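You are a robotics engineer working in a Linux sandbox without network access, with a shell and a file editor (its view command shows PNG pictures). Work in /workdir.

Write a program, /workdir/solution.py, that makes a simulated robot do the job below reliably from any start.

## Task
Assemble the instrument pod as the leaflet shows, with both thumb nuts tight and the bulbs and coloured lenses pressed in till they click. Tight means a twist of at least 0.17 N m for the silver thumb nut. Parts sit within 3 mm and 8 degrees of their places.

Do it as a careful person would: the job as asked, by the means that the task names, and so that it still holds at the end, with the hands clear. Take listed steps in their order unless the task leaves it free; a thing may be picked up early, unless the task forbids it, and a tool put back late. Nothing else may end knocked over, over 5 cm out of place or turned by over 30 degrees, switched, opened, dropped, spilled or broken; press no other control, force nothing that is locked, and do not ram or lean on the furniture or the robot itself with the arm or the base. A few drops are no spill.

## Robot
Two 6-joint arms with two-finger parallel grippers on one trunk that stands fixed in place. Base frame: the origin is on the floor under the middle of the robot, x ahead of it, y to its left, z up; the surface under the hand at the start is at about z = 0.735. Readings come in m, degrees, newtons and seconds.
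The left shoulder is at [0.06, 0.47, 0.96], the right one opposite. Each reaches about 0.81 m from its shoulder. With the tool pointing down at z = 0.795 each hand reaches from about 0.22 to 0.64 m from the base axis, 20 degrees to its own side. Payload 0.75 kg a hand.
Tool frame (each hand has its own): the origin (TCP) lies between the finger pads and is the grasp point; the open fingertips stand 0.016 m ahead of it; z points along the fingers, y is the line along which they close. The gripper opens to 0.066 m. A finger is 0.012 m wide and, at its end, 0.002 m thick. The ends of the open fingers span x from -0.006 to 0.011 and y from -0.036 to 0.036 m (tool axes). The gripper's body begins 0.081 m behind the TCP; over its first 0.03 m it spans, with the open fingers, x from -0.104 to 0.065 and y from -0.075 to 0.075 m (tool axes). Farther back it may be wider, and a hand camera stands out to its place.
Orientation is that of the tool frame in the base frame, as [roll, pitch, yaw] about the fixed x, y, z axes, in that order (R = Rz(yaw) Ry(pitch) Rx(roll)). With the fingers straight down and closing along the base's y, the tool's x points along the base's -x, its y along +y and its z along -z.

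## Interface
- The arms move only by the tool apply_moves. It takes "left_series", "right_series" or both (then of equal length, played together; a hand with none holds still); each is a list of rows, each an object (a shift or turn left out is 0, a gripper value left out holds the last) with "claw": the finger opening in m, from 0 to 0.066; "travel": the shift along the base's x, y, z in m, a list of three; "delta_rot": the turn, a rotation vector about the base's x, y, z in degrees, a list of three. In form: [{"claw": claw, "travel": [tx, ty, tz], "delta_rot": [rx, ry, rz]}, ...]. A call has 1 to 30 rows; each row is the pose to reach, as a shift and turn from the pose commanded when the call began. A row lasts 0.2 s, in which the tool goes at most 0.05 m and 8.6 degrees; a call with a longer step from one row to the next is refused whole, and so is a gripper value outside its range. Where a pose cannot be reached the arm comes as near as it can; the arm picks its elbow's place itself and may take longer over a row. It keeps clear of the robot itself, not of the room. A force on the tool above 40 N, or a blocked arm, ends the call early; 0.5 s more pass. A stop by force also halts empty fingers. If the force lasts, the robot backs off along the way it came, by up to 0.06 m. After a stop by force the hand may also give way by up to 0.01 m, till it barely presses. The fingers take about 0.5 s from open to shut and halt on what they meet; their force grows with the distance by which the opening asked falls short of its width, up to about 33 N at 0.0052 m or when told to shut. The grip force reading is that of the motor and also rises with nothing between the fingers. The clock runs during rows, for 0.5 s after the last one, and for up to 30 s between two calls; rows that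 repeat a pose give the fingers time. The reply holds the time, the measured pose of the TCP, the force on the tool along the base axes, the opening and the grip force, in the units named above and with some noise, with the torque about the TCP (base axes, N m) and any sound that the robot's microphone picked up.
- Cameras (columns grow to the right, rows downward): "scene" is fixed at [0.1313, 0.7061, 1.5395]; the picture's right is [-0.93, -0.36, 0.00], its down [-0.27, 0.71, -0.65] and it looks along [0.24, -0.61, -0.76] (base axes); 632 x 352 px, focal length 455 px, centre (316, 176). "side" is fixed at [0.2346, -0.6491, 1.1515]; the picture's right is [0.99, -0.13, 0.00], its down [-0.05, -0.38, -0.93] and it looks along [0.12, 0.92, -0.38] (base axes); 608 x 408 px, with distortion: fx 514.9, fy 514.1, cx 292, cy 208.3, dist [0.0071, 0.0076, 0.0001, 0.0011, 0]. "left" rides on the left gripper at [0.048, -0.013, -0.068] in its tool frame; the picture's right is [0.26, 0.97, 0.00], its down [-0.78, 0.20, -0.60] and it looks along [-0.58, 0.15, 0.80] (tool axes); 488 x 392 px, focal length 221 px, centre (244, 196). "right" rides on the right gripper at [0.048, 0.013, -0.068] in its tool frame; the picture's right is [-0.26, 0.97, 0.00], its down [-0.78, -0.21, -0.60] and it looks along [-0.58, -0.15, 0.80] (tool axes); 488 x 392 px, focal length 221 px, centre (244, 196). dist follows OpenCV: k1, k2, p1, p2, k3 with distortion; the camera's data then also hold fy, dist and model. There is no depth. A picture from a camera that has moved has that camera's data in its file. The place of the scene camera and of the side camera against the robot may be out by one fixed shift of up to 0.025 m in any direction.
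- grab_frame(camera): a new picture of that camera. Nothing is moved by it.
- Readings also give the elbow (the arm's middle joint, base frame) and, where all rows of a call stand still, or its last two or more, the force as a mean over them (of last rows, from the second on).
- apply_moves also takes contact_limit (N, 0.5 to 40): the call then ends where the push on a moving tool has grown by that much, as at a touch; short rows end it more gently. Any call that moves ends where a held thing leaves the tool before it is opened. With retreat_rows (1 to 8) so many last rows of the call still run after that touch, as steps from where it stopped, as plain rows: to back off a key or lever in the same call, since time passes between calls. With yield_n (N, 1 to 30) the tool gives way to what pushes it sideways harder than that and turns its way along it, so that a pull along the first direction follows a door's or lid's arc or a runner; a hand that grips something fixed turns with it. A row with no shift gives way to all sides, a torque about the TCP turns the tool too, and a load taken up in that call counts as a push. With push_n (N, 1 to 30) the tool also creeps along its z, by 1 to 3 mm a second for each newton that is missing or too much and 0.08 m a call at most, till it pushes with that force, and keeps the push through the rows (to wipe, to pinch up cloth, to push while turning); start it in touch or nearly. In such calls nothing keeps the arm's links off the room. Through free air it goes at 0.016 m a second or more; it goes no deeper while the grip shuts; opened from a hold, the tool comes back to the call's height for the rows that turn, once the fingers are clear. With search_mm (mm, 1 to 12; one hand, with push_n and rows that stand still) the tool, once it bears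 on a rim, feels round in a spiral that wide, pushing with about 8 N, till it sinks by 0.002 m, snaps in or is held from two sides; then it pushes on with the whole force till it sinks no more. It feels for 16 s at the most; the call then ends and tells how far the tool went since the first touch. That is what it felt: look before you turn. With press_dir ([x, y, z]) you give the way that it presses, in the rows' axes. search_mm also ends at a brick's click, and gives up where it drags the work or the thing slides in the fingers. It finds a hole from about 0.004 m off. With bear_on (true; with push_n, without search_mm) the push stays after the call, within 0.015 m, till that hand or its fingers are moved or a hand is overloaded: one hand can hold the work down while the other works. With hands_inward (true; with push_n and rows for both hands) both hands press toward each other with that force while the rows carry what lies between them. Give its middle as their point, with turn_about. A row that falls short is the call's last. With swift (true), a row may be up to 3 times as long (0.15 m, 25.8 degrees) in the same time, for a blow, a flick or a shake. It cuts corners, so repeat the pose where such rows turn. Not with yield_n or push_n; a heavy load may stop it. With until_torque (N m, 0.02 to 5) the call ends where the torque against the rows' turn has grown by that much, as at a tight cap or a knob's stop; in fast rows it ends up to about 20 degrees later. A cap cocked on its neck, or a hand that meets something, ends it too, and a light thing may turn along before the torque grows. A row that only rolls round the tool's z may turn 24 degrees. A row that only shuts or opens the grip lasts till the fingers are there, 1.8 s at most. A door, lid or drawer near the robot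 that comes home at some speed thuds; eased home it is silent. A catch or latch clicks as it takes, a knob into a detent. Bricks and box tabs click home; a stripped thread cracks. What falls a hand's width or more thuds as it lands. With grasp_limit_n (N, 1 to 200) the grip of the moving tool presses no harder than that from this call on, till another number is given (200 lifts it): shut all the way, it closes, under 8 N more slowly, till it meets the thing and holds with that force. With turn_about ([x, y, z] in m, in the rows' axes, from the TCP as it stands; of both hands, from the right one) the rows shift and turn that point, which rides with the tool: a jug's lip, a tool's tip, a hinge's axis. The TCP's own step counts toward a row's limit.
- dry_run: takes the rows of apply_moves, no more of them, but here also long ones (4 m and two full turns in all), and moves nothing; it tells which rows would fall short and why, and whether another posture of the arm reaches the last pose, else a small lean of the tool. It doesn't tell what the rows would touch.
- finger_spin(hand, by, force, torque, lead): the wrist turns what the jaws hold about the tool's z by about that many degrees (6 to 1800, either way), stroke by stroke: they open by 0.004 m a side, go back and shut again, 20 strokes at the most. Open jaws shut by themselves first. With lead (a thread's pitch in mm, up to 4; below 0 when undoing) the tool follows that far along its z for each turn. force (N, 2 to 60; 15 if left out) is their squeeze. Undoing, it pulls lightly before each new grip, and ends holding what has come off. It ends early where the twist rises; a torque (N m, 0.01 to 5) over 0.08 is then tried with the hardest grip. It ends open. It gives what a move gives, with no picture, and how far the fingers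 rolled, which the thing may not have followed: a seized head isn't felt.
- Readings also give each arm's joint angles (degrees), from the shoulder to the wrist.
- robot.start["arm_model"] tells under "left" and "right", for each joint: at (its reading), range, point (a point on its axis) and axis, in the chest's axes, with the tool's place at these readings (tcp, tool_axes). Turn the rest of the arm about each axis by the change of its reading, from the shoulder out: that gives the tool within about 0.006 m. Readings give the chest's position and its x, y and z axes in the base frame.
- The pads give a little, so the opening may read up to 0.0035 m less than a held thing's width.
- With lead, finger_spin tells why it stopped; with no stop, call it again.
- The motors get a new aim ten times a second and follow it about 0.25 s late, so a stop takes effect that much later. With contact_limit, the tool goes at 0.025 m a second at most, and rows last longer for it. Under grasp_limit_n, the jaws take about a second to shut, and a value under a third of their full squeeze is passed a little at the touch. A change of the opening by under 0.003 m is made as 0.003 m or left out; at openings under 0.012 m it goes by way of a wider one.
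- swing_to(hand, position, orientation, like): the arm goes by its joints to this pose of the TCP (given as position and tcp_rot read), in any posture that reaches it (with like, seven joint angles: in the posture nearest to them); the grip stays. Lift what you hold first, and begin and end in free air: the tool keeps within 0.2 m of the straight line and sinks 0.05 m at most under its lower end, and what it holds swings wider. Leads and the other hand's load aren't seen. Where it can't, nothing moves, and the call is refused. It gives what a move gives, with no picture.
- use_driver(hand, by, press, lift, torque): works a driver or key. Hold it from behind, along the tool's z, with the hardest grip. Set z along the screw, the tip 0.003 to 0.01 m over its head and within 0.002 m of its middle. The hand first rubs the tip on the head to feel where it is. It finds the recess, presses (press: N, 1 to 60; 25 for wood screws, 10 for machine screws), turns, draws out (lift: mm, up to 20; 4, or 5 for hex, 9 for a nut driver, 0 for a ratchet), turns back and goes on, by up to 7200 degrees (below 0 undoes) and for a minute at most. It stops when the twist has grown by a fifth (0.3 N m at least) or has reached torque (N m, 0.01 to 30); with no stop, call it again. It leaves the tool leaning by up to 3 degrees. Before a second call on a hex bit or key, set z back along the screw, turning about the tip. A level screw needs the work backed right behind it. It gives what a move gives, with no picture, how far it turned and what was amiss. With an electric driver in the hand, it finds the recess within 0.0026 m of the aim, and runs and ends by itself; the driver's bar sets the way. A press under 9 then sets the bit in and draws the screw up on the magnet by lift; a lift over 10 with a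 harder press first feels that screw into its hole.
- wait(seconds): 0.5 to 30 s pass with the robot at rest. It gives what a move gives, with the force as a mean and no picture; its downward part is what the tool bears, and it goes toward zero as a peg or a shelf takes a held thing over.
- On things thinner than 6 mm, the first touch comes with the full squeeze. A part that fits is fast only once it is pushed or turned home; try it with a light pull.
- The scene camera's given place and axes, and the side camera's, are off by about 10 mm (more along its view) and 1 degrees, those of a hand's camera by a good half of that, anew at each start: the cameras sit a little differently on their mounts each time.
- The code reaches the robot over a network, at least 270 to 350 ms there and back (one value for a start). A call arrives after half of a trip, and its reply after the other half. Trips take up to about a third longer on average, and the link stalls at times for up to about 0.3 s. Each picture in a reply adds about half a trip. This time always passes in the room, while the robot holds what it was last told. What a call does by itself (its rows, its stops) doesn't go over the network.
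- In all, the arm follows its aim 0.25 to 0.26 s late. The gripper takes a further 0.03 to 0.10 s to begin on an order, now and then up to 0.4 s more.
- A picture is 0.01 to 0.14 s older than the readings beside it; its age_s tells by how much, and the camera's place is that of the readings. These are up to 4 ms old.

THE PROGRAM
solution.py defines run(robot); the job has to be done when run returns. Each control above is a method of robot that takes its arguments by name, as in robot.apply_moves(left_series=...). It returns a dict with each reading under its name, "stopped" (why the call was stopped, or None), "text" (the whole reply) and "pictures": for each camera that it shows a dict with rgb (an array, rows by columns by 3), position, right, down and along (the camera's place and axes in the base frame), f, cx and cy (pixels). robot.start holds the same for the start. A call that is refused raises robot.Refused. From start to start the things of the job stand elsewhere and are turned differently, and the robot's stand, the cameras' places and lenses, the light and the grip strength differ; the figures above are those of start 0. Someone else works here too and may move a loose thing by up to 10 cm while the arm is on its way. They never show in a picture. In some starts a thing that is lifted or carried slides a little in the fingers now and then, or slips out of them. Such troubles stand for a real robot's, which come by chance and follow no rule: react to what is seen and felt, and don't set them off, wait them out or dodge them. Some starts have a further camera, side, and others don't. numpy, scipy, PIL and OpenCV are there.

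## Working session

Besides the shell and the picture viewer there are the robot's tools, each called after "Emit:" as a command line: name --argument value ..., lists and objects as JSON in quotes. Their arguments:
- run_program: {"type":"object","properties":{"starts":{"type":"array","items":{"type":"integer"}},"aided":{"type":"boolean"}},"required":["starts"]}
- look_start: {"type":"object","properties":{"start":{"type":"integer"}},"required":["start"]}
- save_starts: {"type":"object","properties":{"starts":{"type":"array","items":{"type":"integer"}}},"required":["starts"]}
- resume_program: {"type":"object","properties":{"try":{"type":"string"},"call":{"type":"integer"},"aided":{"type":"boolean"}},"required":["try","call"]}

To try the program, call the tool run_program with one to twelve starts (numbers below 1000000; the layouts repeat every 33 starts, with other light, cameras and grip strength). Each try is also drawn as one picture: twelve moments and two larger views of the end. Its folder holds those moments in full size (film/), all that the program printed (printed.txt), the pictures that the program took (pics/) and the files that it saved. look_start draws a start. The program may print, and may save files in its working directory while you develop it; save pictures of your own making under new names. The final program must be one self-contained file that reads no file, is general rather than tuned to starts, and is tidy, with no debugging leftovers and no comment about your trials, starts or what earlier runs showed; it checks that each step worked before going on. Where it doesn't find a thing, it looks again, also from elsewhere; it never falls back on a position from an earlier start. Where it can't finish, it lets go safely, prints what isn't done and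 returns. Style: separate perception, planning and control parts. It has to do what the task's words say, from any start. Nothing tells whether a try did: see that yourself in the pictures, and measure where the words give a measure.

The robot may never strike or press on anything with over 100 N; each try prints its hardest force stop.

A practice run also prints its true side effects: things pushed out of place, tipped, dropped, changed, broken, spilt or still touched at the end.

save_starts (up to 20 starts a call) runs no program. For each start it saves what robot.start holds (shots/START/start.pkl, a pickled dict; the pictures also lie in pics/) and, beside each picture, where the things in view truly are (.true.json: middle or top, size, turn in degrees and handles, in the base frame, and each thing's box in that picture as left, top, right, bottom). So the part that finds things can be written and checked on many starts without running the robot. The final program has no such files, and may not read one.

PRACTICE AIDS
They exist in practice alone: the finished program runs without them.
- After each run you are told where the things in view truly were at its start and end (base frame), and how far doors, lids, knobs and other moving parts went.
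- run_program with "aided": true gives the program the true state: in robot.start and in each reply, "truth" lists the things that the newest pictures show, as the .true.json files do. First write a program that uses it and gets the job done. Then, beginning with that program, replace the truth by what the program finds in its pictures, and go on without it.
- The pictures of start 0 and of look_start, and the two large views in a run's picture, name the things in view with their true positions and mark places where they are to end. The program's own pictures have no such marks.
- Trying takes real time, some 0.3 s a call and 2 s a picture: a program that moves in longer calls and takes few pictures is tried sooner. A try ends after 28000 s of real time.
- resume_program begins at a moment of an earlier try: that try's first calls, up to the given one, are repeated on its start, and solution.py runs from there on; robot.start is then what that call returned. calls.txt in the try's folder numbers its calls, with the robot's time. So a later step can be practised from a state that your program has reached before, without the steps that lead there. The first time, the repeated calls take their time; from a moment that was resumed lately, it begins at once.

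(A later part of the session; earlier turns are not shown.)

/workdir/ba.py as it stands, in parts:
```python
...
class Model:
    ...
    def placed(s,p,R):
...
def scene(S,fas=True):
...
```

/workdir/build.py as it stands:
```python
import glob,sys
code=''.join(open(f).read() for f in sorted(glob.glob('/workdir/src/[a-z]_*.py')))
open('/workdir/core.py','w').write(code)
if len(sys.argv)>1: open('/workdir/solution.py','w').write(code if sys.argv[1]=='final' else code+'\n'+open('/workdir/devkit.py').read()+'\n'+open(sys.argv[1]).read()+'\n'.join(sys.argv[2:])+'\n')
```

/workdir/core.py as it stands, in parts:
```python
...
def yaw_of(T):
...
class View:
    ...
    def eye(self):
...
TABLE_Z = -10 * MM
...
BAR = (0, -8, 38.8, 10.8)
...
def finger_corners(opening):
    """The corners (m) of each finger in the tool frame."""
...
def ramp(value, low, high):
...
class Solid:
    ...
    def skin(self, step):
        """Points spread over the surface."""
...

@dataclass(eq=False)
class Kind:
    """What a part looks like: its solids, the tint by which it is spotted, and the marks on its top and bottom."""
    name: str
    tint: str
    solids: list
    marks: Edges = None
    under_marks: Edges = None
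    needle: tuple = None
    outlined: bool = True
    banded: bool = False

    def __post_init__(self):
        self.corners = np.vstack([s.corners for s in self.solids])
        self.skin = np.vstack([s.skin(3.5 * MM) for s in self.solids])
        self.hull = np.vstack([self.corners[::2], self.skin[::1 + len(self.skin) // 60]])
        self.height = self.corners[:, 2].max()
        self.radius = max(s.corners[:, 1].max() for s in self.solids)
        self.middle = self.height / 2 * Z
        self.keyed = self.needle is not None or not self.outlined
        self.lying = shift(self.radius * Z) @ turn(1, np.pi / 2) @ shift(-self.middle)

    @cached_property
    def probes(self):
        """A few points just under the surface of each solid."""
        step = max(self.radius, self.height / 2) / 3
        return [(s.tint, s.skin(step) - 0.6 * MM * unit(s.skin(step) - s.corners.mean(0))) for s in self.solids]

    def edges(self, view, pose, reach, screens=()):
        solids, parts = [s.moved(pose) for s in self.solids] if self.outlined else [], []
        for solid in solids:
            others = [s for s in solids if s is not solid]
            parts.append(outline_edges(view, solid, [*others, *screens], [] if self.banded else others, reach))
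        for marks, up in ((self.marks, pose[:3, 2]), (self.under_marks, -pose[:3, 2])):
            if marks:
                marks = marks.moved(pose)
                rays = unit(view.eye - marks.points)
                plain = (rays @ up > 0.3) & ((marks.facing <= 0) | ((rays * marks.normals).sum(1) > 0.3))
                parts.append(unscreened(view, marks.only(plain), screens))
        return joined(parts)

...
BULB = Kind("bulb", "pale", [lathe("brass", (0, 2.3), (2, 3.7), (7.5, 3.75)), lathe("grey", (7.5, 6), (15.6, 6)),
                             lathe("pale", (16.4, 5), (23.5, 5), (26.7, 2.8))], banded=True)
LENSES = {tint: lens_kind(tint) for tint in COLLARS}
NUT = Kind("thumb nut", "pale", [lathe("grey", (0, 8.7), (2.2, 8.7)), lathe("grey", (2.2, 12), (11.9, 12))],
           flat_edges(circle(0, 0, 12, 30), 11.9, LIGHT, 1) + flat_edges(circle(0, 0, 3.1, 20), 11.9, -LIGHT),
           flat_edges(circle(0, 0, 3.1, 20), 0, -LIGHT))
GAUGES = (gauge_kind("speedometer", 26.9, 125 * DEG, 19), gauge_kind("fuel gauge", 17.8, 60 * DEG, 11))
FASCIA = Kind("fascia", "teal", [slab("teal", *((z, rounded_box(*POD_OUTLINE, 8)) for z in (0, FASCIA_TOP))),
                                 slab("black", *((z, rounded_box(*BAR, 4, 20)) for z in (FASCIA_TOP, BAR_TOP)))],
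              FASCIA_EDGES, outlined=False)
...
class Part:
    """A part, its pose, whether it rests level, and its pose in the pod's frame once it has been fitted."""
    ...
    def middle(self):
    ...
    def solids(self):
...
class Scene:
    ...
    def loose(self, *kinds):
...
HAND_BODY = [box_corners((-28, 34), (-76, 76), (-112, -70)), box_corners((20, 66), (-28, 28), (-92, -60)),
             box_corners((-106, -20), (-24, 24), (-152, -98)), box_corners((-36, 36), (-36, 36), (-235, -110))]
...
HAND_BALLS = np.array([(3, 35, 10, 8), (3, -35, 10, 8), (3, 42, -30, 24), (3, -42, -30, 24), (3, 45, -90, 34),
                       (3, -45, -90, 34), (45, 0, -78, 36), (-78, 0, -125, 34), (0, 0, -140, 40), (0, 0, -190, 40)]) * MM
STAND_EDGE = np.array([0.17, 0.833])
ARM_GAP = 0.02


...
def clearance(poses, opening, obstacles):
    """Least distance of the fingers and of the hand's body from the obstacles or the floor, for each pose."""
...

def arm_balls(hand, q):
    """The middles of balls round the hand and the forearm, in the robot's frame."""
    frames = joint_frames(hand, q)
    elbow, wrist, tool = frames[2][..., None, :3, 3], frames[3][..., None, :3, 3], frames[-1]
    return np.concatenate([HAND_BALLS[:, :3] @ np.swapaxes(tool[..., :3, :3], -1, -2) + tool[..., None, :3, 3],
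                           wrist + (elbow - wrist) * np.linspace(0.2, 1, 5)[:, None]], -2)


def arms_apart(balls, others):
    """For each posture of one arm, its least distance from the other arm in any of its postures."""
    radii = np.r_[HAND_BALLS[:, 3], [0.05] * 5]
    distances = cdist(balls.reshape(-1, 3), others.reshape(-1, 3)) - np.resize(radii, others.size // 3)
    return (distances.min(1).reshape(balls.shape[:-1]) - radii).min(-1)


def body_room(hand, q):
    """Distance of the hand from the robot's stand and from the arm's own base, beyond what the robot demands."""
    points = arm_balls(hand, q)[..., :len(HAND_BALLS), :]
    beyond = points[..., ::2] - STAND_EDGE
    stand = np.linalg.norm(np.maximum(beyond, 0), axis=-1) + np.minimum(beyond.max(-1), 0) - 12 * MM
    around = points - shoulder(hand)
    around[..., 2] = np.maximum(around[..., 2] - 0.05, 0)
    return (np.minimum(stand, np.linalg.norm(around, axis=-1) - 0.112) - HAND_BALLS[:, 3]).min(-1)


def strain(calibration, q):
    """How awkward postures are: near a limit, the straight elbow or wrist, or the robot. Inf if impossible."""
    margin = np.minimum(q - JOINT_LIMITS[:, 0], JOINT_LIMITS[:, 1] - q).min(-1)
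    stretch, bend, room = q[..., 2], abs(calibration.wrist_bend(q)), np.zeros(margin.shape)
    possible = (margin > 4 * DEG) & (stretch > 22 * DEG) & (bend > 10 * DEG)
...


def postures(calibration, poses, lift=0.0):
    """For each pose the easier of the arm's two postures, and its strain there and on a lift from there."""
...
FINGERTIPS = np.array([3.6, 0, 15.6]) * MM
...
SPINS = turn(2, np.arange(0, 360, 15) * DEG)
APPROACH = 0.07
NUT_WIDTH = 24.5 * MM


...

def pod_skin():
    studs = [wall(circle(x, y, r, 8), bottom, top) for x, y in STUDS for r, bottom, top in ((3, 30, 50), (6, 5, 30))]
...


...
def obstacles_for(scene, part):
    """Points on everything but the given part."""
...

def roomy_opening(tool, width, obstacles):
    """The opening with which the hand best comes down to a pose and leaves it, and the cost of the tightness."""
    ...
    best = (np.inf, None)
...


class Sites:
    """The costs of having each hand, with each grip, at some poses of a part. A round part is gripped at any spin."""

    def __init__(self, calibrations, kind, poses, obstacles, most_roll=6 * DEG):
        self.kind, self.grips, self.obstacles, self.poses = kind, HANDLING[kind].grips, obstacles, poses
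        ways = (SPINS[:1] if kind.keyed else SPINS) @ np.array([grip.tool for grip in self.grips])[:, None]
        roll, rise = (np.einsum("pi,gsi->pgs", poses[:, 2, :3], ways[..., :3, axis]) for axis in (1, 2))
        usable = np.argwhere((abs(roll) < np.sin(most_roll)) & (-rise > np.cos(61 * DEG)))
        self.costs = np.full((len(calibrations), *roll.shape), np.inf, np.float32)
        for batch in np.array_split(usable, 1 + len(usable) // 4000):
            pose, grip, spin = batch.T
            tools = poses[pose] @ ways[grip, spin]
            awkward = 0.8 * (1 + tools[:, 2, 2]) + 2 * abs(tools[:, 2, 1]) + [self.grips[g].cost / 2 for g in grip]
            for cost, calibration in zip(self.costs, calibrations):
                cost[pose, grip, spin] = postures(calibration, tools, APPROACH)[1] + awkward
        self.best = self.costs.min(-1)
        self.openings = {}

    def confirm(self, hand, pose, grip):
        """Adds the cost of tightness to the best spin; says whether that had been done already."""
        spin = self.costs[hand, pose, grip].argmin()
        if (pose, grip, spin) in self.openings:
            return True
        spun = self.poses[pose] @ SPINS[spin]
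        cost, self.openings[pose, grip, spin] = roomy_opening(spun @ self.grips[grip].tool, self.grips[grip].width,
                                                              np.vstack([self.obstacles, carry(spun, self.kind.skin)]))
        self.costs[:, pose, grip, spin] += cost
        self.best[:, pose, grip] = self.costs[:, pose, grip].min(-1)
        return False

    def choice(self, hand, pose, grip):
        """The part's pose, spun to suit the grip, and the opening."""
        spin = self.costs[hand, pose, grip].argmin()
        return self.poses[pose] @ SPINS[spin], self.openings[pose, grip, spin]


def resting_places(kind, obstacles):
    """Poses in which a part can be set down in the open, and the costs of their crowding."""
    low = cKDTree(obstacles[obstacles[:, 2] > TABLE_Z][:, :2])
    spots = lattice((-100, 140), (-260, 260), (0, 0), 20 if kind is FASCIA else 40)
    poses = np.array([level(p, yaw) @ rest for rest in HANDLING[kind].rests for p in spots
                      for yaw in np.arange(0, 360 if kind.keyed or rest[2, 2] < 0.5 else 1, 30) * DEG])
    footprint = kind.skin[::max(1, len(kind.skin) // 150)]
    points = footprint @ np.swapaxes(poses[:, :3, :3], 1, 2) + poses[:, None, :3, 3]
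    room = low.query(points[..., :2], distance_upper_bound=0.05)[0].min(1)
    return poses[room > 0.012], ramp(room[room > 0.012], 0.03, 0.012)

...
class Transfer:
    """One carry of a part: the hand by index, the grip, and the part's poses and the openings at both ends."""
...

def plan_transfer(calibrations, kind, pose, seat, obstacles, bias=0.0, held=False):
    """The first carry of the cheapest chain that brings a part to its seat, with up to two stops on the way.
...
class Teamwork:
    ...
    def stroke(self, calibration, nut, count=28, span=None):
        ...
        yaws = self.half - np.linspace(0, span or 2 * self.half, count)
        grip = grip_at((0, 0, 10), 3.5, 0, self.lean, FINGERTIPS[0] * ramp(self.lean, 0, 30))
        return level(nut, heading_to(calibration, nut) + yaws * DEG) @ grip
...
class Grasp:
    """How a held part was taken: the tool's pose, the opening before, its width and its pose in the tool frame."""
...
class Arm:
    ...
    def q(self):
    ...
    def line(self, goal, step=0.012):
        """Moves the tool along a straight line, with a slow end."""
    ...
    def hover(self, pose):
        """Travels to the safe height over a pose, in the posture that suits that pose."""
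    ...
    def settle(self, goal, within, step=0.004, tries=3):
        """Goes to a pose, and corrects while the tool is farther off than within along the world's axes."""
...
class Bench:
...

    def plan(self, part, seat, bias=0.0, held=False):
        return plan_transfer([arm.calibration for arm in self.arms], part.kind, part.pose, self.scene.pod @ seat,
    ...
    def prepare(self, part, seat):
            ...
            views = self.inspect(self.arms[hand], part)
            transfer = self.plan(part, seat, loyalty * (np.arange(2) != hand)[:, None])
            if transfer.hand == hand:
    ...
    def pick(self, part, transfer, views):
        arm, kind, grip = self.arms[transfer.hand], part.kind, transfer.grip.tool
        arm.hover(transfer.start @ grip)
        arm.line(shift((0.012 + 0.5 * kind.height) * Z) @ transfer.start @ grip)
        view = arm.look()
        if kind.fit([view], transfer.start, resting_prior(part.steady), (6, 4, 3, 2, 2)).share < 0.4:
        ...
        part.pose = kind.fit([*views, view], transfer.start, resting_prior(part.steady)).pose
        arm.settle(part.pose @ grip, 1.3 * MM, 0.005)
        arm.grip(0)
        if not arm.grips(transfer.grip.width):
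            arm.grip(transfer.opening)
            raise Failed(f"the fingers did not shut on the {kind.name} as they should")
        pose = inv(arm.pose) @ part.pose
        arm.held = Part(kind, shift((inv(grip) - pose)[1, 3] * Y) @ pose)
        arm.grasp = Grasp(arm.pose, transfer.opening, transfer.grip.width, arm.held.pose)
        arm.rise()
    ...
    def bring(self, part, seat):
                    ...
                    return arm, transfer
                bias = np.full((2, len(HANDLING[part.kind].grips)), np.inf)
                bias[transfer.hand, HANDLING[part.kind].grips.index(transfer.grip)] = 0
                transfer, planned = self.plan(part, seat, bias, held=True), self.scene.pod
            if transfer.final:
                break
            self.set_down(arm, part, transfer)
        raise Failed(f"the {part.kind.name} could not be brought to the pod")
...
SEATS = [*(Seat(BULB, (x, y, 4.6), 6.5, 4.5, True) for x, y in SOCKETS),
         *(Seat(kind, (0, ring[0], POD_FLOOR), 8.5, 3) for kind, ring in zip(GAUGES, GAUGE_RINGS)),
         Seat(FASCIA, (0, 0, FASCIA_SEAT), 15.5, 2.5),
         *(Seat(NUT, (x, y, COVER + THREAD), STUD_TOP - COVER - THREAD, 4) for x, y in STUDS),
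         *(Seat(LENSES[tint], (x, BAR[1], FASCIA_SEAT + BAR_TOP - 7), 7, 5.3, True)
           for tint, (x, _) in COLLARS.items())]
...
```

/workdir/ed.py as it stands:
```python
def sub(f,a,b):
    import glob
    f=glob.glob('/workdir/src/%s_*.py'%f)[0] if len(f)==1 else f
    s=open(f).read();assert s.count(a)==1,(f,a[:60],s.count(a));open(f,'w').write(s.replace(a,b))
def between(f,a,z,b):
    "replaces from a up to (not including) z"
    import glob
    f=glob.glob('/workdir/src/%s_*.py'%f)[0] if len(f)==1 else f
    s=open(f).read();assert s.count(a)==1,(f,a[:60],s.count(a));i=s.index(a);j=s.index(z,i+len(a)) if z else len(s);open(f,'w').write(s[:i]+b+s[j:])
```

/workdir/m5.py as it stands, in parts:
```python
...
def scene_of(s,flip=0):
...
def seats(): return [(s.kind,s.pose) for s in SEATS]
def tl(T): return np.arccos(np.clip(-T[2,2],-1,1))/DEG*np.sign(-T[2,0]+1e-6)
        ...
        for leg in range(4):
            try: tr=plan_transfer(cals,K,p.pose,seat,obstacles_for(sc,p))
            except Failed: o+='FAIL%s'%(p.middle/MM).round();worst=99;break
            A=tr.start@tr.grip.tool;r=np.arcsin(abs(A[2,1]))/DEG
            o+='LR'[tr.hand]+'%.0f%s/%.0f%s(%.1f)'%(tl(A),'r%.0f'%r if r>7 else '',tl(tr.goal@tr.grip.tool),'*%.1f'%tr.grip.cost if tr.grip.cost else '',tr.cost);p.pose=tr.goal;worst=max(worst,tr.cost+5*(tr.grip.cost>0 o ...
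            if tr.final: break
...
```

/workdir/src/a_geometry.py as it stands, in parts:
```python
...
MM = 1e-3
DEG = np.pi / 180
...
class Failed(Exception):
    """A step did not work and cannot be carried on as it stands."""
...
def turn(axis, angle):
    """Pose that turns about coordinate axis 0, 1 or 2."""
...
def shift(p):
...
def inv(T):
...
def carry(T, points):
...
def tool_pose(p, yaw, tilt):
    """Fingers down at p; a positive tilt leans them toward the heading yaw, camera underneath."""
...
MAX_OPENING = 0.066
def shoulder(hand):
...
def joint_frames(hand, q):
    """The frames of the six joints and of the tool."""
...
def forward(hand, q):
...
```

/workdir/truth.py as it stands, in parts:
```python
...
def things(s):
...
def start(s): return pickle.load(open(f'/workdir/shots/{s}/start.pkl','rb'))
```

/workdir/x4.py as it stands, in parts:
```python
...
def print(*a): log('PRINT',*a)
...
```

```bash
cd /workdir && cat > b.py <<'E'
from ed import *
between('f','@dataclass(eq=False)\nclass Grip:','def pod_skin','''@dataclass(eq=False)
class Grip:
    """A way to hold a part: the tool's pose in its frame, its width there, and the costs of taking and fitting it so.

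    The open hand comes down at the approach pose; if that is askew, the part lines up as the fingers shut.
    """
    tool: np.ndarray
    approach: np.ndarray
    width: float
    taking: float
    fitting: float = np.inf


@dataclass
class Handling:
    """The grips for a kind of part, makeshift ones for tight spots, how it can rest on a level top, and its weight."""
    grips: list
    makeshifts: list
    rests: list
    weight: float


def grip_at(point, bite, azimuth=0, pitch=0, aside=0):
    """The tool's pose in a part's frame when the fingertips reach past a point by the bite (mm, degrees)."""
    return tool_pose(np.array(point) * MM, azimuth * DEG, pitch * DEG) @ shift(np.array([aside, 0, bite]) * MM - FINGERTIPS)


def fitting_grips(point, bite, width, azimuths, pitches):
    """At the seat the camera should look down on the part, which it does at a negative pitch."""
    return [Grip(*[grip_at(point, bite, azimuth, pitch)] * 2, width, 0,
                 0.3 * ((pitch + 15) / 45) ** 2 + 2 * ramp(pitch, 0, 30) if abs(pitch) <= 55 else np.inf)
            for azimuth in azimuths for pitch in pitches]


def makeshifts_across(heights, bites, width, pitches, skews=(0,)):
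    """Grips across a part's axis; the shallower and the more askew, the less sure."""
    grips = []
    for z, bite, pitch, skew in itertools.product(heights, bites, pitches, skews):
        tool = grip_at((0, 0, z), bite, 0, pitch)
        grips.append(Grip(tool, shift(z * MM * Z) @ turn(0, skew * DEG) @ shift(-z * MM * Z) @ tool, width,
                          0.6 + 0.3 * (bites[0] - bite) + abs(skew) / 30))
    return grips


def makeshifts_along(kind, bites):
    """Grips from end to end."""
    return [Grip(*[shift(kind.middle) @ turn(0, np.pi / 2) @ grip_at(0 * Z, bite, azimuth, 0, aside)] * 2, kind.height,
                 0.8 + 0.3 * (bites[0] - bite) + abs(aside) / 6)
            for azimuth in (0, 180) for bite in bites for aside in (0, 3, -3)]


def peg_handling(kind):
    head, stem = 2 * kind.radius, 2 * kind.solids[0].corners[:, 1].max()
    pitches = np.r_[-135:-44:7.5, 45:136:7.5]
    return Handling(fitting_grips((0, 0, 14.5), 2, head, [0], np.arange(-150, 151, 7.5)),
                    makeshifts_across((10, 16), (2, 0.5), head, pitches, (0, 20, -20, 40, -40))
                    + makeshifts_across((1.5,), (2, 0.5), stem, pitches[abs(pitches) >= 90])
                    + makeshifts_along(kind, (2.5, 1)), [kind.lying], 0.05)


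def gauge_handling(kind, bite, weight):
    width, azimuths = 2 * kind.radius, np.arange(0, 360, 15)
    return Handling(fitting_grips((0, 0, 26), bite, width, azimuths, np.arange(-45, 46, 15)), [], [np.eye(4)], weight)


HANDLING = {
    **{kind: peg_handling(kind) for kind in (BULB, *LENSES.values())},
    GAUGES[0]: gauge_handling(GAUGES[0], 7, 1.0),
    GAUGES[1]: gauge_handling(GAUGES[1], 11, 0.5),
    NUT: Handling(fitting_grips((0, 0, 8), 3.5, NUT_WIDTH, [0], np.arange(-135, 136, 7.5)),
                  makeshifts_across((9, 11.5), (3, 1.5), NUT_WIDTH, np.arange(-135, 136, 3.75))
                  + makeshifts_across((4.5,), (3, 1.5), NUT_WIDTH, np.r_[-135:-89:7.5, 90:136:7.5])
                  + makeshifts_along(NUT, (-2, -5)), [np.eye(4), NUT.lying], 0.3),
    FASCIA: Handling(fitting_grips((*BAR[:2], 25), 3, 2 * BAR[3] * MM, [0, 180], np.arange(-45, 46, 7.5)), [],
                     [np.eye(4)], 1.0),
}


''')
sub('f','''grip_at((0, 0, 10), 3.5, 0, self.lean, FINGERTIPS[0] * ramp(self.lean, 0, 30))''','''grip_at((0, 0, 10), 3.5, 0, self.lean, FINGERTIPS[0] / MM * ramp(self.lean, 30, 0))''')
between('f','def roomy_opening','class Sites','''def roomy_opening(tool, width, obstacles, graze):
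    """The opening with which the hand best comes down to a pose and leaves it, and the cost of the tightness."""
    poses = shift(np.outer((0, 0.07, 0.15, 0.4, 1), APPROACH * Z)) @ tool
    best = (np.inf, None)
    for spare, cost in ((12 * MM, 0), (18 * MM, 0.2), (8 * MM, 0.3), (5 * MM, 1.2)):
        opening = min(width + spare, MAX_OPENING)
        if cost < best[0]:
            fingers, body = clearance(poses, opening, obstacles).min(1)
            if fingers > -graze and body > 3 * MM - graze:
                best = min(best, (cost + 4 * ramp(fingers, 1.2 * MM, -1.2 * MM) + ramp(body, 10 * MM, 0), opening))
    return best


''')
between('f','class Sites:','    def choice','''class Sites:
    """The costs of having each hand, with each grip, at some poses of a part. A round part is gripped at any spin.

    Where a part is to be taken from, the hand may also lean sideways and brush what is beside it.
    """

    def __init__(self, calibrations, kind, grips, poses, obstacles, taking=False):
        self.kind, self.grips, self.poses, self.obstacles, self.taking = kind, grips, poses, obstacles, taking
        self.ways = (SPINS[:1] if kind.keyed else SPINS) @ np.array([grip.approach if taking else grip.tool
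                                                                     for grip in grips])[:, None]
        roll, rise = (np.einsum("pi,gsi->pgs", poses[:, 2, :3], self.ways[..., :3, axis]) for axis in (1, 2))
        usable = np.argwhere((abs(roll) < (0.6 if taking else 0.1)) & (-rise > np.cos(61 * DEG)))
        self.costs = np.full((len(calibrations), *roll.shape), np.inf, np.float32)
        for batch in np.array_split(usable, 1 + len(usable) // 4000):
            pose, grip, spin = batch.T
            tools = poses[pose] @ self.ways[grip, spin]
            awkward = 0.8 * (1 + tools[:, 2, 2]) + 2 * abs(tools[:, 2, 1]) + [taking * grips[g].taking for g in grip]
            for cost, calibration in zip(self.costs, calibrations):
                cost[pose, grip, spin] = postures(calibration, tools, APPROACH)[1] + awkward
        self.best = self.costs.min(-1)
        self.openings = {}

    def confirm(self, hand, pose, grip):
        """Adds the cost of tightness to the best spin; says whether that had been done already."""
        spin = self.costs[hand, pose, grip].argmin()
        if (pose, grip, spin) in self.openings:
            return True
        obstacles = np.vstack([self.obstacles, carry(self.poses[pose], self.kind.skin)])
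        cost, self.openings[pose, grip, spin] = roomy_opening(self.poses[pose] @ self.ways[grip, spin],
                                                              self.grips[grip].width, obstacles, self.taking * 1.2 * MM)
        self.costs[:, pose, grip, spin] += cost
        self.best[:, pose, grip] = self.costs[:, pose, grip].min(-1)
        return False

    def best_grips(self, count):
        found = []
        while len(found) < count and np.isfinite(self.best).any():
            hand, pose, grip = np.unravel_index(self.best.argmin(), self.best.shape)
            if self.confirm(hand, pose, grip):
                found.append(self.grips[grip])
                self.best[..., grip] = np.inf
        return found

''')
between('f','def plan_transfer','\n\n# =====','''def cheapest_chain(start, finish, bias, rests=None, crowding=0):
    """The first carry of the cheapest chain from the start to the finish, with up to two stops at the rests.

    Without a start, the part is held already.
    """
    grips = finish.grips
    while True:
        values, stops = [finish.best[:, 0] + [grip.fitting for grip in grips]], []
        for _ in range(2 if rests else 0):
            onward = (rests.best + values[-1][:, None] + [np.inf if grip.taking else 0 for grip in grips])
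            onward = onward.transpose(1, 0, 2).reshape(len(rests.poses), -1)
            via = rests.best + (onward.min(1) + crowding + STOP_COST)[:, None]
            stops.append((via.argmin(1), onward.argmin(1)))
            values.append(via.min(1))
        total = (start.best[:, 0] if start else 0) + bias + np.array(values)
        if not np.isfinite(total.min()):
            return None
        legs, hand, grip = np.unravel_index(total.argmin(), total.shape)
        chain, holder = [], (hand, grip)
        for place_for, holder_for in reversed(stops[:legs]):
            place = place_for[holder]
            chain.append((rests, holder[0], place, holder[1]))
            holder = divmod(holder_for[place], len(grips))
            chain.append((rests, holder[0], place, holder[1]))
        chain.append((finish, holder[0], 0, holder[1]))
        if (not start or start.confirm(hand, 0, grip)) and all([sites.confirm(*key) for sites, *key in chain]):
            first = start.choice(hand, 0, grip) if start else (None, None)
            return Transfer(hand, grips[grip], *first, *chain[0][0].choice(*chain[0][1:]), legs == 0, total.min())


def plan_transfer(calibrations, kind, pose, seat, obstacles, bias, held=None):
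    """The first carry on a part's way to its seat. bias is a cost for each hand; held is the grip, if it is held."""
    def sites(grips, poses, taking=False):
        return Sites(calibrations, kind, grips, poses, obstacles, taking)

    def chain(grips, *rests):
        first = np.where([held in (None, grip) for grip in grips], np.array(bias)[:, None], np.inf)
        return cheapest_chain(None if held else sites(grips, pose[None], True), sites(grips, seat[None]), first, *rests)

    handling = HANDLING[kind]
    transfer = chain(handling.grips)
    if transfer is None or transfer.cost > STOP_COST + 1:
        makeshifts = sites(handling.makeshifts, pose[None], True).best_grips(6) if handling.makeshifts and not held else []
        places, crowding = resting_places(kind, obstacles)
        transfer = chain(handling.grips + makeshifts, sites(handling.grips + makeshifts, places), crowding)
    if transfer is None:
        raise Failed(f"no way was found to bring the {kind.name} to its place")
    return transfer
''')
sub('f','APPROACH = 0.07\n','APPROACH = 0.07\nSTOP_COST = 1.5\n')
between('f','def arm_balls','def arms_apart','''def arm_balls(hand, q):
    """The middles of balls round the hand and the forearm, in the robot's frame."""
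    frames = joint_frames(hand, q)
    elbow, wrist, tool = frames[2][..., None, :3, 3], frames[3][..., None, :3, 3], frames[-1]
    return np.concatenate([placed(tool, HAND_BALLS[:, :3]), wrist + (elbow - wrist) * np.linspace(0.2, 1, 5)[:, None]], -2)


''')
between('f','def body_room','def strain','''def body_room(hand, q):
    """Distance of the hand from the robot's stand and from the arm's own base, beyond what the robot demands."""
    tool = forward(hand, q)
    stand = np.min([((placed(tool, corners)[..., ::2] - STAND_EDGE) @ STAND_NORMALS).min(-2).max(-1)
                    for corners in (*finger_corners(0.035), *HAND_BODY)], 0)
    around = placed(tool, HAND_BALLS[:, :3]) - shoulder(hand)
    around[..., 2] = np.maximum(around[..., 2] - 0.05, 0)
    return np.minimum(stand - 7 * MM, (np.linalg.norm(around, axis=-1) - 0.112 - HAND_BALLS[:, 3]).min(-1))


''')
sub('f','STAND_EDGE = np.array([0.17, 0.833])\n','STAND_EDGE = np.array([0.17, 0.833])\nSTAND_NORMALS = turn(2, np.linspace(0, 90, 6) * DEG)[:, :2, 0].T\n')
sub('h','''    def plan(self, part, seat, bias=0.0, held=False):''','''    def plan(self, part, seat, bias=(0, 0), held=None):''')
sub('h','''loyalty * (np.arange(2) != hand)[:, None])''','''loyalty * (np.arange(2) != hand))''')
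between('h','''                bias = np.full((2, len(HAND''','''            if transfer.final:
                break
            self.set_down''','''                bias = np.where(np.arange(2) == transfer.hand, 0, np.inf)
                transfer, planned = self.plan(part, seat, bias, transfer.grip), self.scene.pod
''')
sub('h','arm, kind, grip = self.arms[transfer.hand], part.kind, transfer.grip.tool','arm, kind, grip = self.arms[transfer.hand], part.kind, transfer.grip')
sub('h','''        arm.hover(transfer.start @ grip)
        arm.line(shift((0.012 + 0.5 * kind.height) * Z) @ transfer.start @ grip)
''','''        arm.hover(transfer.start @ grip.approach)
        arm.line(shift((0.012 + 0.5 * kind.height) * Z) @ transfer.start @ grip.approach)
''')
sub('h','arm.settle(part.pose @ grip, 1.3','arm.settle(part.pose @ grip.approach, 1.3')
sub('h','arm.grips(transfer.grip.width)','arm.grips(grip.width)')
sub('h','''        pose = inv(arm.pose) @ part.pose
        arm.held = Part(kind, shift((inv(grip) - pose)[1, 3] * Y) @ pose)
        arm.grasp = Grasp(arm.pose, transfer.opening, transfer.grip.width, arm.held.pose)''','''        pose = inv(arm.pose) @ part.pose @ grip.approach @ inv(grip.tool)
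        arm.held = Part(kind, shift((inv(grip.tool) - pose)[1, 3] * Y) @ pose)
        arm.grasp = Grasp(arm.pose, transfer.opening, grip.width, arm.held.pose)''')
sub('m5.py','obstacles_for(sc,p))','obstacles_for(sc,p),(0,0))')
sub('m5.py','A=tr.start@tr.grip.tool','A=tr.start@tr.grip.approach')
s=open('m5.py').read().replace('grip.cost','grip.taking');open('m5.py','w').write(s)
E
python3 b.py; sed -n 1,84p src/a_geometry.py; grep -n "swapaxes" src/*.py | cut -c1-170
```

```text
import itertools
import re
from dataclasses import dataclass
from functools import cached_property

import cv2
import numpy as np
from scipy.ndimage import gaussian_filter1d
from scipy.spatial import ConvexHull, cKDTree
from scipy.spatial.distance import cdist
from scipy.spatial.transform import Rotation

MM = 1e-3
DEG = np.pi / 180
X, Y, Z = np.eye(3)


class Failed(Exception):
    """A step did not work and cannot be carried on as it stands."""


class Refused(Failed):
    """The robot refused a call, and nothing moved."""


# ======================================================================================
# Geometry. A pose is a 4 x 4 matrix; most functions also take stacks of them.
# ======================================================================================

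def turn(axis, angle):
    """Pose that turns about coordinate axis 0, 1 or 2."""
    angle = np.asarray(angle, float)
    i, j = (axis + 1) % 3, (axis + 2) % 3
    T = np.tile(np.eye(4), angle.shape + (1, 1))
    T[..., i, i] = T[..., j, j] = np.cos(angle)
    T[..., j, i] = np.sin(angle)
    T[..., i, j] = -np.sin(angle)
    return T


def shift(p):
    p = np.asarray(p, float)
    T = np.tile(np.eye(4), p.shape[:-1] + (1, 1))
    T[..., :3, 3] = p
    return T


def twist(x, centre=(0, 0, 0)):
    """Pose that turns by the rotation vector x[3:] about a centre and shifts by x[:3]."""
    T = np.eye(4)
    T[:3, :3] = Rotation.from_rotvec(x[3:]).as_matrix()
    T[:3, 3] = x[:3] + np.asarray(centre) - T[:3, :3] @ centre
    return T


def untwist(T, centre=(0, 0, 0)):
    """Inverse of twist."""
    return np.r_[carry(T, centre) - centre, Rotation.from_matrix(T[:3, :3]).as_rotvec()]


def gap(A, B):
    """Shift and rotation vector that lead from pose A to pose B."""
    return untwist(B @ inv(A), A[:3, 3])


def blend(A, B, t):
    return twist(gap(A, B) * t, A[:3, 3]) @ A


def inv(T):
    out = np.array(T, float)
    out[..., :3, :3] = np.swapaxes(T[..., :3, :3], -1, -2)
    out[..., :3, 3] = -(out[..., :3, :3] @ T[..., :3, 3:])[..., 0]
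    return out


def carry(T, points):
    return np.asarray(points, float) @ T[:3, :3].T + T[:3, 3]


def unit(v):
    return v / np.maximum(np.linalg.norm(v, axis=-1, keepdims=True), 1e-12)


src/a_geometry.py:72:    out[..., :3, :3] = np.swapaxes(T[..., :3, :3], -1, -2)
src/e_parts.py:251:        points = probes @ np.swapaxes(poses[:, :3, :3], 1, 2) + poses[:, None, :3, 3]
src/e_parts.py:281:    points = kind.hull @ np.swapaxes(poses[:, :3, :3], 1, 2) + poses[:, None, :3, 3]
src/f_planning.py:341:    points = footprint @ np.swapaxes(poses[:, :3, :3], 1, 2) + poses[:, None, :3, 3]
```

```bash
cd /workdir && cat > b.py <<'E'
from ed import *
sub('a','''def unit(v):''','''def placed(poses, points):
    """The points as each of many poses carries them."""
    return points @ np.swapaxes(poses[..., :3, :3], -1, -2) + poses[..., None, :3, 3]


def unit(v):''')
sub('e','probes @ np.swapaxes(poses[:, :3, :3], 1, 2) + poses[:, None, :3, 3]','placed(poses, probes)')
sub('e','kind.hull @ np.swapaxes(poses[:, :3, :3], 1, 2) + poses[:, None, :3, 3]','placed(poses, kind.hull)')
sub('f','''    footprint = kind.skin[::max(1, len(kind.skin) // 150)]
    points = footprint @ np.swapaxes(poses[:, :3, :3], 1, 2) + poses[:, None, :3, 3]
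''','''    points = placed(poses, kind.skin[::max(1, len(kind.skin) // 150)])
''')
E
python3 b.py; python3 build.py; (timeout 550 python3 m5.py 0 2 8 9 10 11 13 24 26 28 30 31 32 > v/p0.txt 2>&1 &  timeout 550 python3 m5.py 100 102 108 109 111 113 118 124 125 128 130 131 > v/p1.txt 2>&1; wait); cat v/p0.txt v/p1.txt | sort -n | cut -c1-230
```

```text
0 10s red :L38/38*1.0(7.9)L45/-45(0.6)
2 12s red :R30/-15*1.8(5.4)R45/-45(0.6)
8 20s bulb:L-15/-15*0.6(3.6)L45/-45(1.4) blue:FAIL[-141.  -54.   -1.]
9 8s bulb:L-15/-15*0.6(4.2)R45/-45(1.5)
10 9s thum:R-33r12/8*0.6(4.7)L38/-52(0.7)
11 15s bulb:L30/30*1.9(4.8)L45/-45(1.1) red :L-15/-15*0.6(2.9)L45/-45(0.6)
13 14s thum:R45/45*1.0(4.9)R-38/-38(0.7) red :R-30/0*0.8(3.7)R45/-45(0.7)
24 18s bulb:L-30/-30*1.3(4.6)L45/-45(1.5)
26 5s thum:R-45/-45*0.6(6.4)L-22/-22(0.4)
28 18s bulb:L23/23*1.9(6.3)L52/-38(2.1) bulb:R30/30*1.3(4.9)R45/-45(1.7) gree:L-23/-23*1.3(3.7)L45/-45(0.6)
30 9s blue:L44/-45*0.6(3.7)L45/-45(0.6) red :R-38/-38*1.0(5.0)R38/-52(0.9)
31 20s bulb:L15/0*0.8(3.2)L38/-52(0.8) fasc:R-30/-30(6.0)R0/0(3.1)R-22/-22(0.3) gree:R45/45*1.9(4.6)R45/-45(0.6)
32 9s fasc:FAIL[143. -11.  14.]
100 15s bulb:L-7/-7*0.6(3.1)L38/-52(0.9) red :R34r11/23*2.4(7.9)R45/-45(0.8)
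102 12s red :R30/0*1.8(5.4)R45/-45(0.6)
108 20s blue:FAIL[-141.  -54.   -1.]
109 18s bulb:L-38/-38*2.4(6.1)L45/-45(1.8)
111 11s bulb:L0/0*0.6(3.6)L45/-45(1.1) blue:R0/0*0.6(3.5)R38/-52(1.2)
113 13s thum:R45/45*1.0(4.9)R-38/-38(0.7) red :R-30/0*0.8(3.7)R45/-45(0.7)
118 20s red :R-23/-23*1.9(5.3)R45/-45(0.9)
124 16s bulb:L-30/-30*0.6(4.4)L45/-45(1.7) bulb:L-30/-30*1.3(4.6)L45/-45(1.5)
125 19s bulb:L47r15/-45(2.4) thum:R15r15/0(2.8)R52/-38(0.6) gree:L30/0*0.8(3.1)L45/-45(0.6)
128 16s bulb:L38/38*1.3(6.3)L52/-38(2.1) bulb:R30/30*1.3(4.9)R45/-45(1.7) gree:L8/8*1.3(3.7)L45/-45(0.6)
130 14s blue:L44/-45*0.6(3.7)L45/-45(0.6)
131 10s bulb:L-7/-7*0.6(3.0)L38/-52(0.8) fasc:R-30/-30(6.0)R0/0(3.1)R-22/-22(0.3) gree:R15r15/0(3.0)R45/-45(0.6)
```

```bash
cd /workdir && cat > a.py <<'E'
from m5 import *
def show(s,K,G,n):
    sc,cals=scene_of(s)
    for k,seat in seats()[:n]:
        p=[p for p in sc.parts if p.kind is k and p.seat is None][0];p.seat=p.pose=seat
    p=sc.loose(K)[0];ob=obstacles_for(sc,p);S=Sites(cals,K,G,p.pose[None],ob,True);R=[]
    for h,_,g,sp in np.argwhere(np.isfinite(S.costs)):
        T=p.pose@S.ways[g,sp];P=shift(np.outer((0,.07,.15,.4,1),APPROACH*Z))@T
        c=clearance(P,G[g].width+.008,ob).min(1)/MM;own=clearance(P,G[g].width+.008,carry(p.pose,K.skin)).min(1)/MM
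        R.append((min(c.min(),own.min()),'LR'[h],'%.0f'%tl(T),'tak %.1f'%G[g].taking,'cost %.1f'%S.costs[h,0,g,sp],c,own))
    R.sort(key=lambda r:-r[0]);print(s,len(R),p.pose[:3,2],p.middle/MM)
    for r in R[:6]: print('  ',*r[1:])
    return S
S=show(8,LENSES['blue'],HANDLING[LENSES['blue']].makeshifts,9);print([(g.taking,g.tool[:3,2].round(2)) for g in S.best_grips(6)])
show(32,FASCIA,HANDLING[FASCIA].grips,5)
print([t for t in truth.things(32) if 'fascia' in t['name']])
E
python3 a.py
```

```text
8 397 [-0.1  -0.07 -0.99] [-141.    -54.     -0.76]
   R 45 tak 1.0 cost 1.9 [ 3.89 -0.12] [ 2.55 12.08]
   R 45 tak 0.6 cost 1.5 [ 3.38 -1.14] [ 1.84 11.03]
   R -45 tak 0.6 cost 1.5 [ 3.76 -1.76] [1.84 5.06]
   R -45 tak 1.0 cost 1.9 [ 4.28 -1.76] [2.55 6.11]
   R 47 tak 1.0 cost 1.9 [ 4.35 -1.88] [1.97 9.13]
   R 47 tak 0.6 cost 1.5 [ 3.84 -2.5 ] [2.03 8.11]
[]
32 2 [0. 0. 1.] [143. -11.  14.]
   R 45 tak 0.0 cost 1.2 [18.95 10.61] [ 0.75 31.96]
   R -45 tak 0.0 cost 1.1 [18.88 -9.16] [ 0.75 25.46]
[{'name': 'teal pod fascia', 'centre': [0.558, 0.009, 0.759], 'size': [0.224, 0.086, 0.029], 'yaw': 104.0, 'tilt': 0, 'foot_top_z': [0.745, 0.774], 'box': [304, 118, 483, 220]}]
```

```bash
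cd /workdir && cat > b.py <<'E'
from ed import *
sub('f','np.r_[-135:-44:7.5, 45:136:7.5]','np.r_[-142.5:-44:7.5, 45:143:7.5]')
sub('f','range(2 if rests else 0)','range(3 if rests else 0)')
sub('f','with up to two stops at the rests','with up to three stops at the rests')
E
python3 b.py; python3 build.py; python3 m5.py 8 32 30
cat > a.py <<'E'
from m5 import *
for s in (13,17,21,31,32):
    sc,cals=scene_of(s)
    for k,seat in seats()[:5]:
        p=[p for p in sc.parts if p.kind is k and p.seat is None][0];p.seat=p.pose=seat
    p=sc.loose(FASCIA)[0];ob=obstacles_for(sc,p);P,c=resting_places(FASCIA,ob)
    print(s,len(P),sorted(set(np.round([yaw_of(T)/DEG%180 for T in P]).tolist())),[(q.kind.name[:4],(q.middle[:2]/MM).round().tolist()) for q in sc.loose()])
    try:
      for k in range(5):
        tr=plan_transfer(cals,FASCIA,p.pose,SEATS[5].pose,ob,(0,0));print('   ','LR'[tr.hand],'%.0f'%tl(tr.start@tr.grip.tool),(tr.goal[:2,3]/MM).round(),'%.0f'%(yaw_of(tr.goal)/DEG),'%.1f'%tr.cost);p.pose=tr.goal
        if tr.final: break
    except Failed: print('FAIL')
E
python3 a.py
```

```text
8 19s bulb:L-15/-15*0.6(3.6)L45/-45(1.4) blue:L-40/52*0.6(5.1)L45/-45(0.7)
32 9s fasc:FAIL[143. -11.  14.]
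30 9s blue:L44/-45*0.6(3.7)L45/-45(0.6) red :R-38/-38*1.0(5.0)R38/-52(0.9)
13 34 [0.0] [('fasc', [104.0, 13.0]), ('thum', [181.0, -42.0]), ('thum', [118.0, -327.0]), ('gree', [-98.0, -48.0]), ('blue', [-122.0, -134.0]), ('red ', [195.0, -104.0])]
    L -22 [100. 160.] 180 3.3
    L -7 [0. 0.] 0 0.4
17 18 [0.0] [('fasc', [150.0, -65.0]), ('thum', [51.0, -175.0]), ('thum', [91.0, -313.0]), ('gree', [-60.0, -285.0]), ('blue', [-82.0, -40.0]), ('red ', [69.0, -138.0])]
    L -22 [0. 0.] 0 1.4
21 22 [0.0] [('fasc', [126.0, 48.0]), ('thum', [136.0, -165.0]), ('thum', [115.0, -286.0]), ('gree', [-36.0, -292.0]), ('blue', [-77.0, -62.0]), ('red ', [200.0, -159.0])]
    R -22 [0. 0.] 0 2.1
31 16 [0.0] [('fasc', [125.0, -76.0]), ('thum', [21.0, -138.0]), ('thum', [109.0, -298.0]), ('gree', [41.0, -308.0]), ('blue', [-62.0, -116.0]), ('red ', [79.0, 90.0])]
    R -30 [ 100. -160.] 180 6.0
    R 0 [ 100. -160.] 0 3.1
    R -22 [0. 0.] 0 0.3
32 20 [0.0] [('fasc', [143.0, -11.0]), ('thum', [62.0, -159.0]), ('thum', [226.0, -255.0]), ('gree', [-81.0, -174.0]), ('blue', [-117.0, -244.0]), ('red ', [4.0, -156.0])]
FAIL
```

```bash
cd /workdir && cat > b.py <<'E'
from ed import *
sub('f','obstacles[obstacles[:, 2] > TABLE_Z][:, :2]','obstacles[obstacles[:, 2] > 0.5 * MM][:, :2]')
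E
python3 b.py; python3 build.py; python3 a.py | cut -c1-120
```

```text
13 278 [0.0, 30.0, 60.0, 90.0, 120.0, 150.0] [('fasc', [104.0, 13.0]), ('thum', [181.0, -42.0]), ('thum', [118.0, -327.0
    L -30 [ 60. 220.] -150 2.1
    L -15 [0. 0.] 0 0.1
17 274 [0.0, 30.0, 60.0, 90.0, 120.0, 150.0] [('fasc', [150.0, -65.0]), ('thum', [51.0, -175.0]), ('thum', [91.0, -313.0
    L -22 [0. 0.] 0 1.4
21 272 [0.0, 30.0, 60.0, 90.0, 120.0, 150.0] [('fasc', [126.0, 48.0]), ('thum', [136.0, -165.0]), ('thum', [115.0, -286.
    R -22 [0. 0.] 0 2.1
31 230 [0.0, 30.0, 60.0, 90.0, 120.0, 150.0] [('fasc', [125.0, -76.0]), ('thum', [21.0, -138.0]), ('thum', [109.0, -298.
    R 30 [-100.    0.] 180 3.2
    L -7 [0. 0.] 0 0.2
32 310 [0.0, 30.0, 60.0, 90.0, 120.0, 150.0] [('fasc', [143.0, -11.0]), ('thum', [62.0, -159.0]), ('thum', [226.0, -255.
    R 45 [ 100. -260.] 150 4.1
    R -15 [0. 0.] 0 0.4
```

```bash
cd /workdir && cat > lint.py <<'E'
import ast,builtins,re,symtable,sys
src=open('core.py').read();t=ast.parse(src);top=symtable.symtable(src,'core','exec');names={s.get_name() for s in top.get_symbols() if s.is_assigned() or s.is_imported() or s.is_namespace()}
def walk(tb):
    for s in tb.get_symbols():
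        if s.is_global() and s.is_referenced() and s.get_name() not in names and not hasattr(builtins,s.get_name()): print('undefined',s.get_name(),'in',tb.get_name())
        if tb.get_type()=='function' and s.is_local() and not s.is_referenced() and not s.get_name().startswith(('_','.')) and s.get_name()!='self' and not any(c.lookup(s.get_name()) for c in tb.get_children() if s.get_name() in c.get_identifiers()): print('unused local',s.get_name(),'in',tb.get_name())
    for c in tb.get_children(): walk(c)
walk(top)
defs={n.name for n in ast.walk(t) if isinstance(n,(ast.FunctionDef,ast.ClassDef))}|names
print('unused:',[n for n in defs if len(re.findall(r'\b%s\b'%n,src))<2 and n!='run' and not n.startswith('__')])
attrs={n.attr for n in ast.walk(t) if isinstance(n,ast.Attribute) and isinstance(n.value,ast.Name) and n.value.id in('self','arm','helper','part','kind','team','transfer','grip','seat','nut','sites','rests','start','finish')}
known=defs|{n.attr for n in ast.walk(t) if isinstance(n,ast.Attribute) and isinstance(n.ctx,ast.Store)}|{n.id for n in ast.walk(t) if isinstance(n,ast.Name) and isinstance(n.ctx,ast.Store)}
print('odd attrs:',attrs-known)
print('long:',[(i+1,len(l)) for i,l in enumerate(src.split('\n')) if len(l)>120][:60],len(src.split('\n')))
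E
python3 lint.py | cut -c1-700
```

```text
unused local hole in board_edges
unused local opening in finger_corners
unused local bare in wood_colour
unused local edges_for in fit_shape
unused local reach in lambda
unused local k in fit_camera
unused local step in probes
unused local ring in best_views
unused local total in tint_share
unused local count in tint_share
unused local floor in find_parts
unused local kinds in fitted
unused local kinds in loose
unused local inside_pod in take_stock
unused local known in take_stock
unused local ring in stands_at
unused local outline in wall
unused local calibration in postures
unused local poses in postures
unused local bend in postures
unused local middle in with_crossings
unused local point in fitting_grips
unused local bite in fitting_grips
unused local width in fitting_grips
unused local pitches in fitting_grips
unused local kind in makeshifts_along
unused local bites in makeshifts_along
unused local spots in resting_places
unused local last in command
unused local cost in hover
unused local q in push
unused local yaw in search
unused local tilt in search
unused local arm in inspect
unused local distance in inspect
unused: ['on_plane']
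odd attrs: set()
long: [(735, 125), (919, 125), (1209, 121), (1259, 123), (1317, 121), (1398, 124), (1597, 123), (2074, 134)] 2415
```

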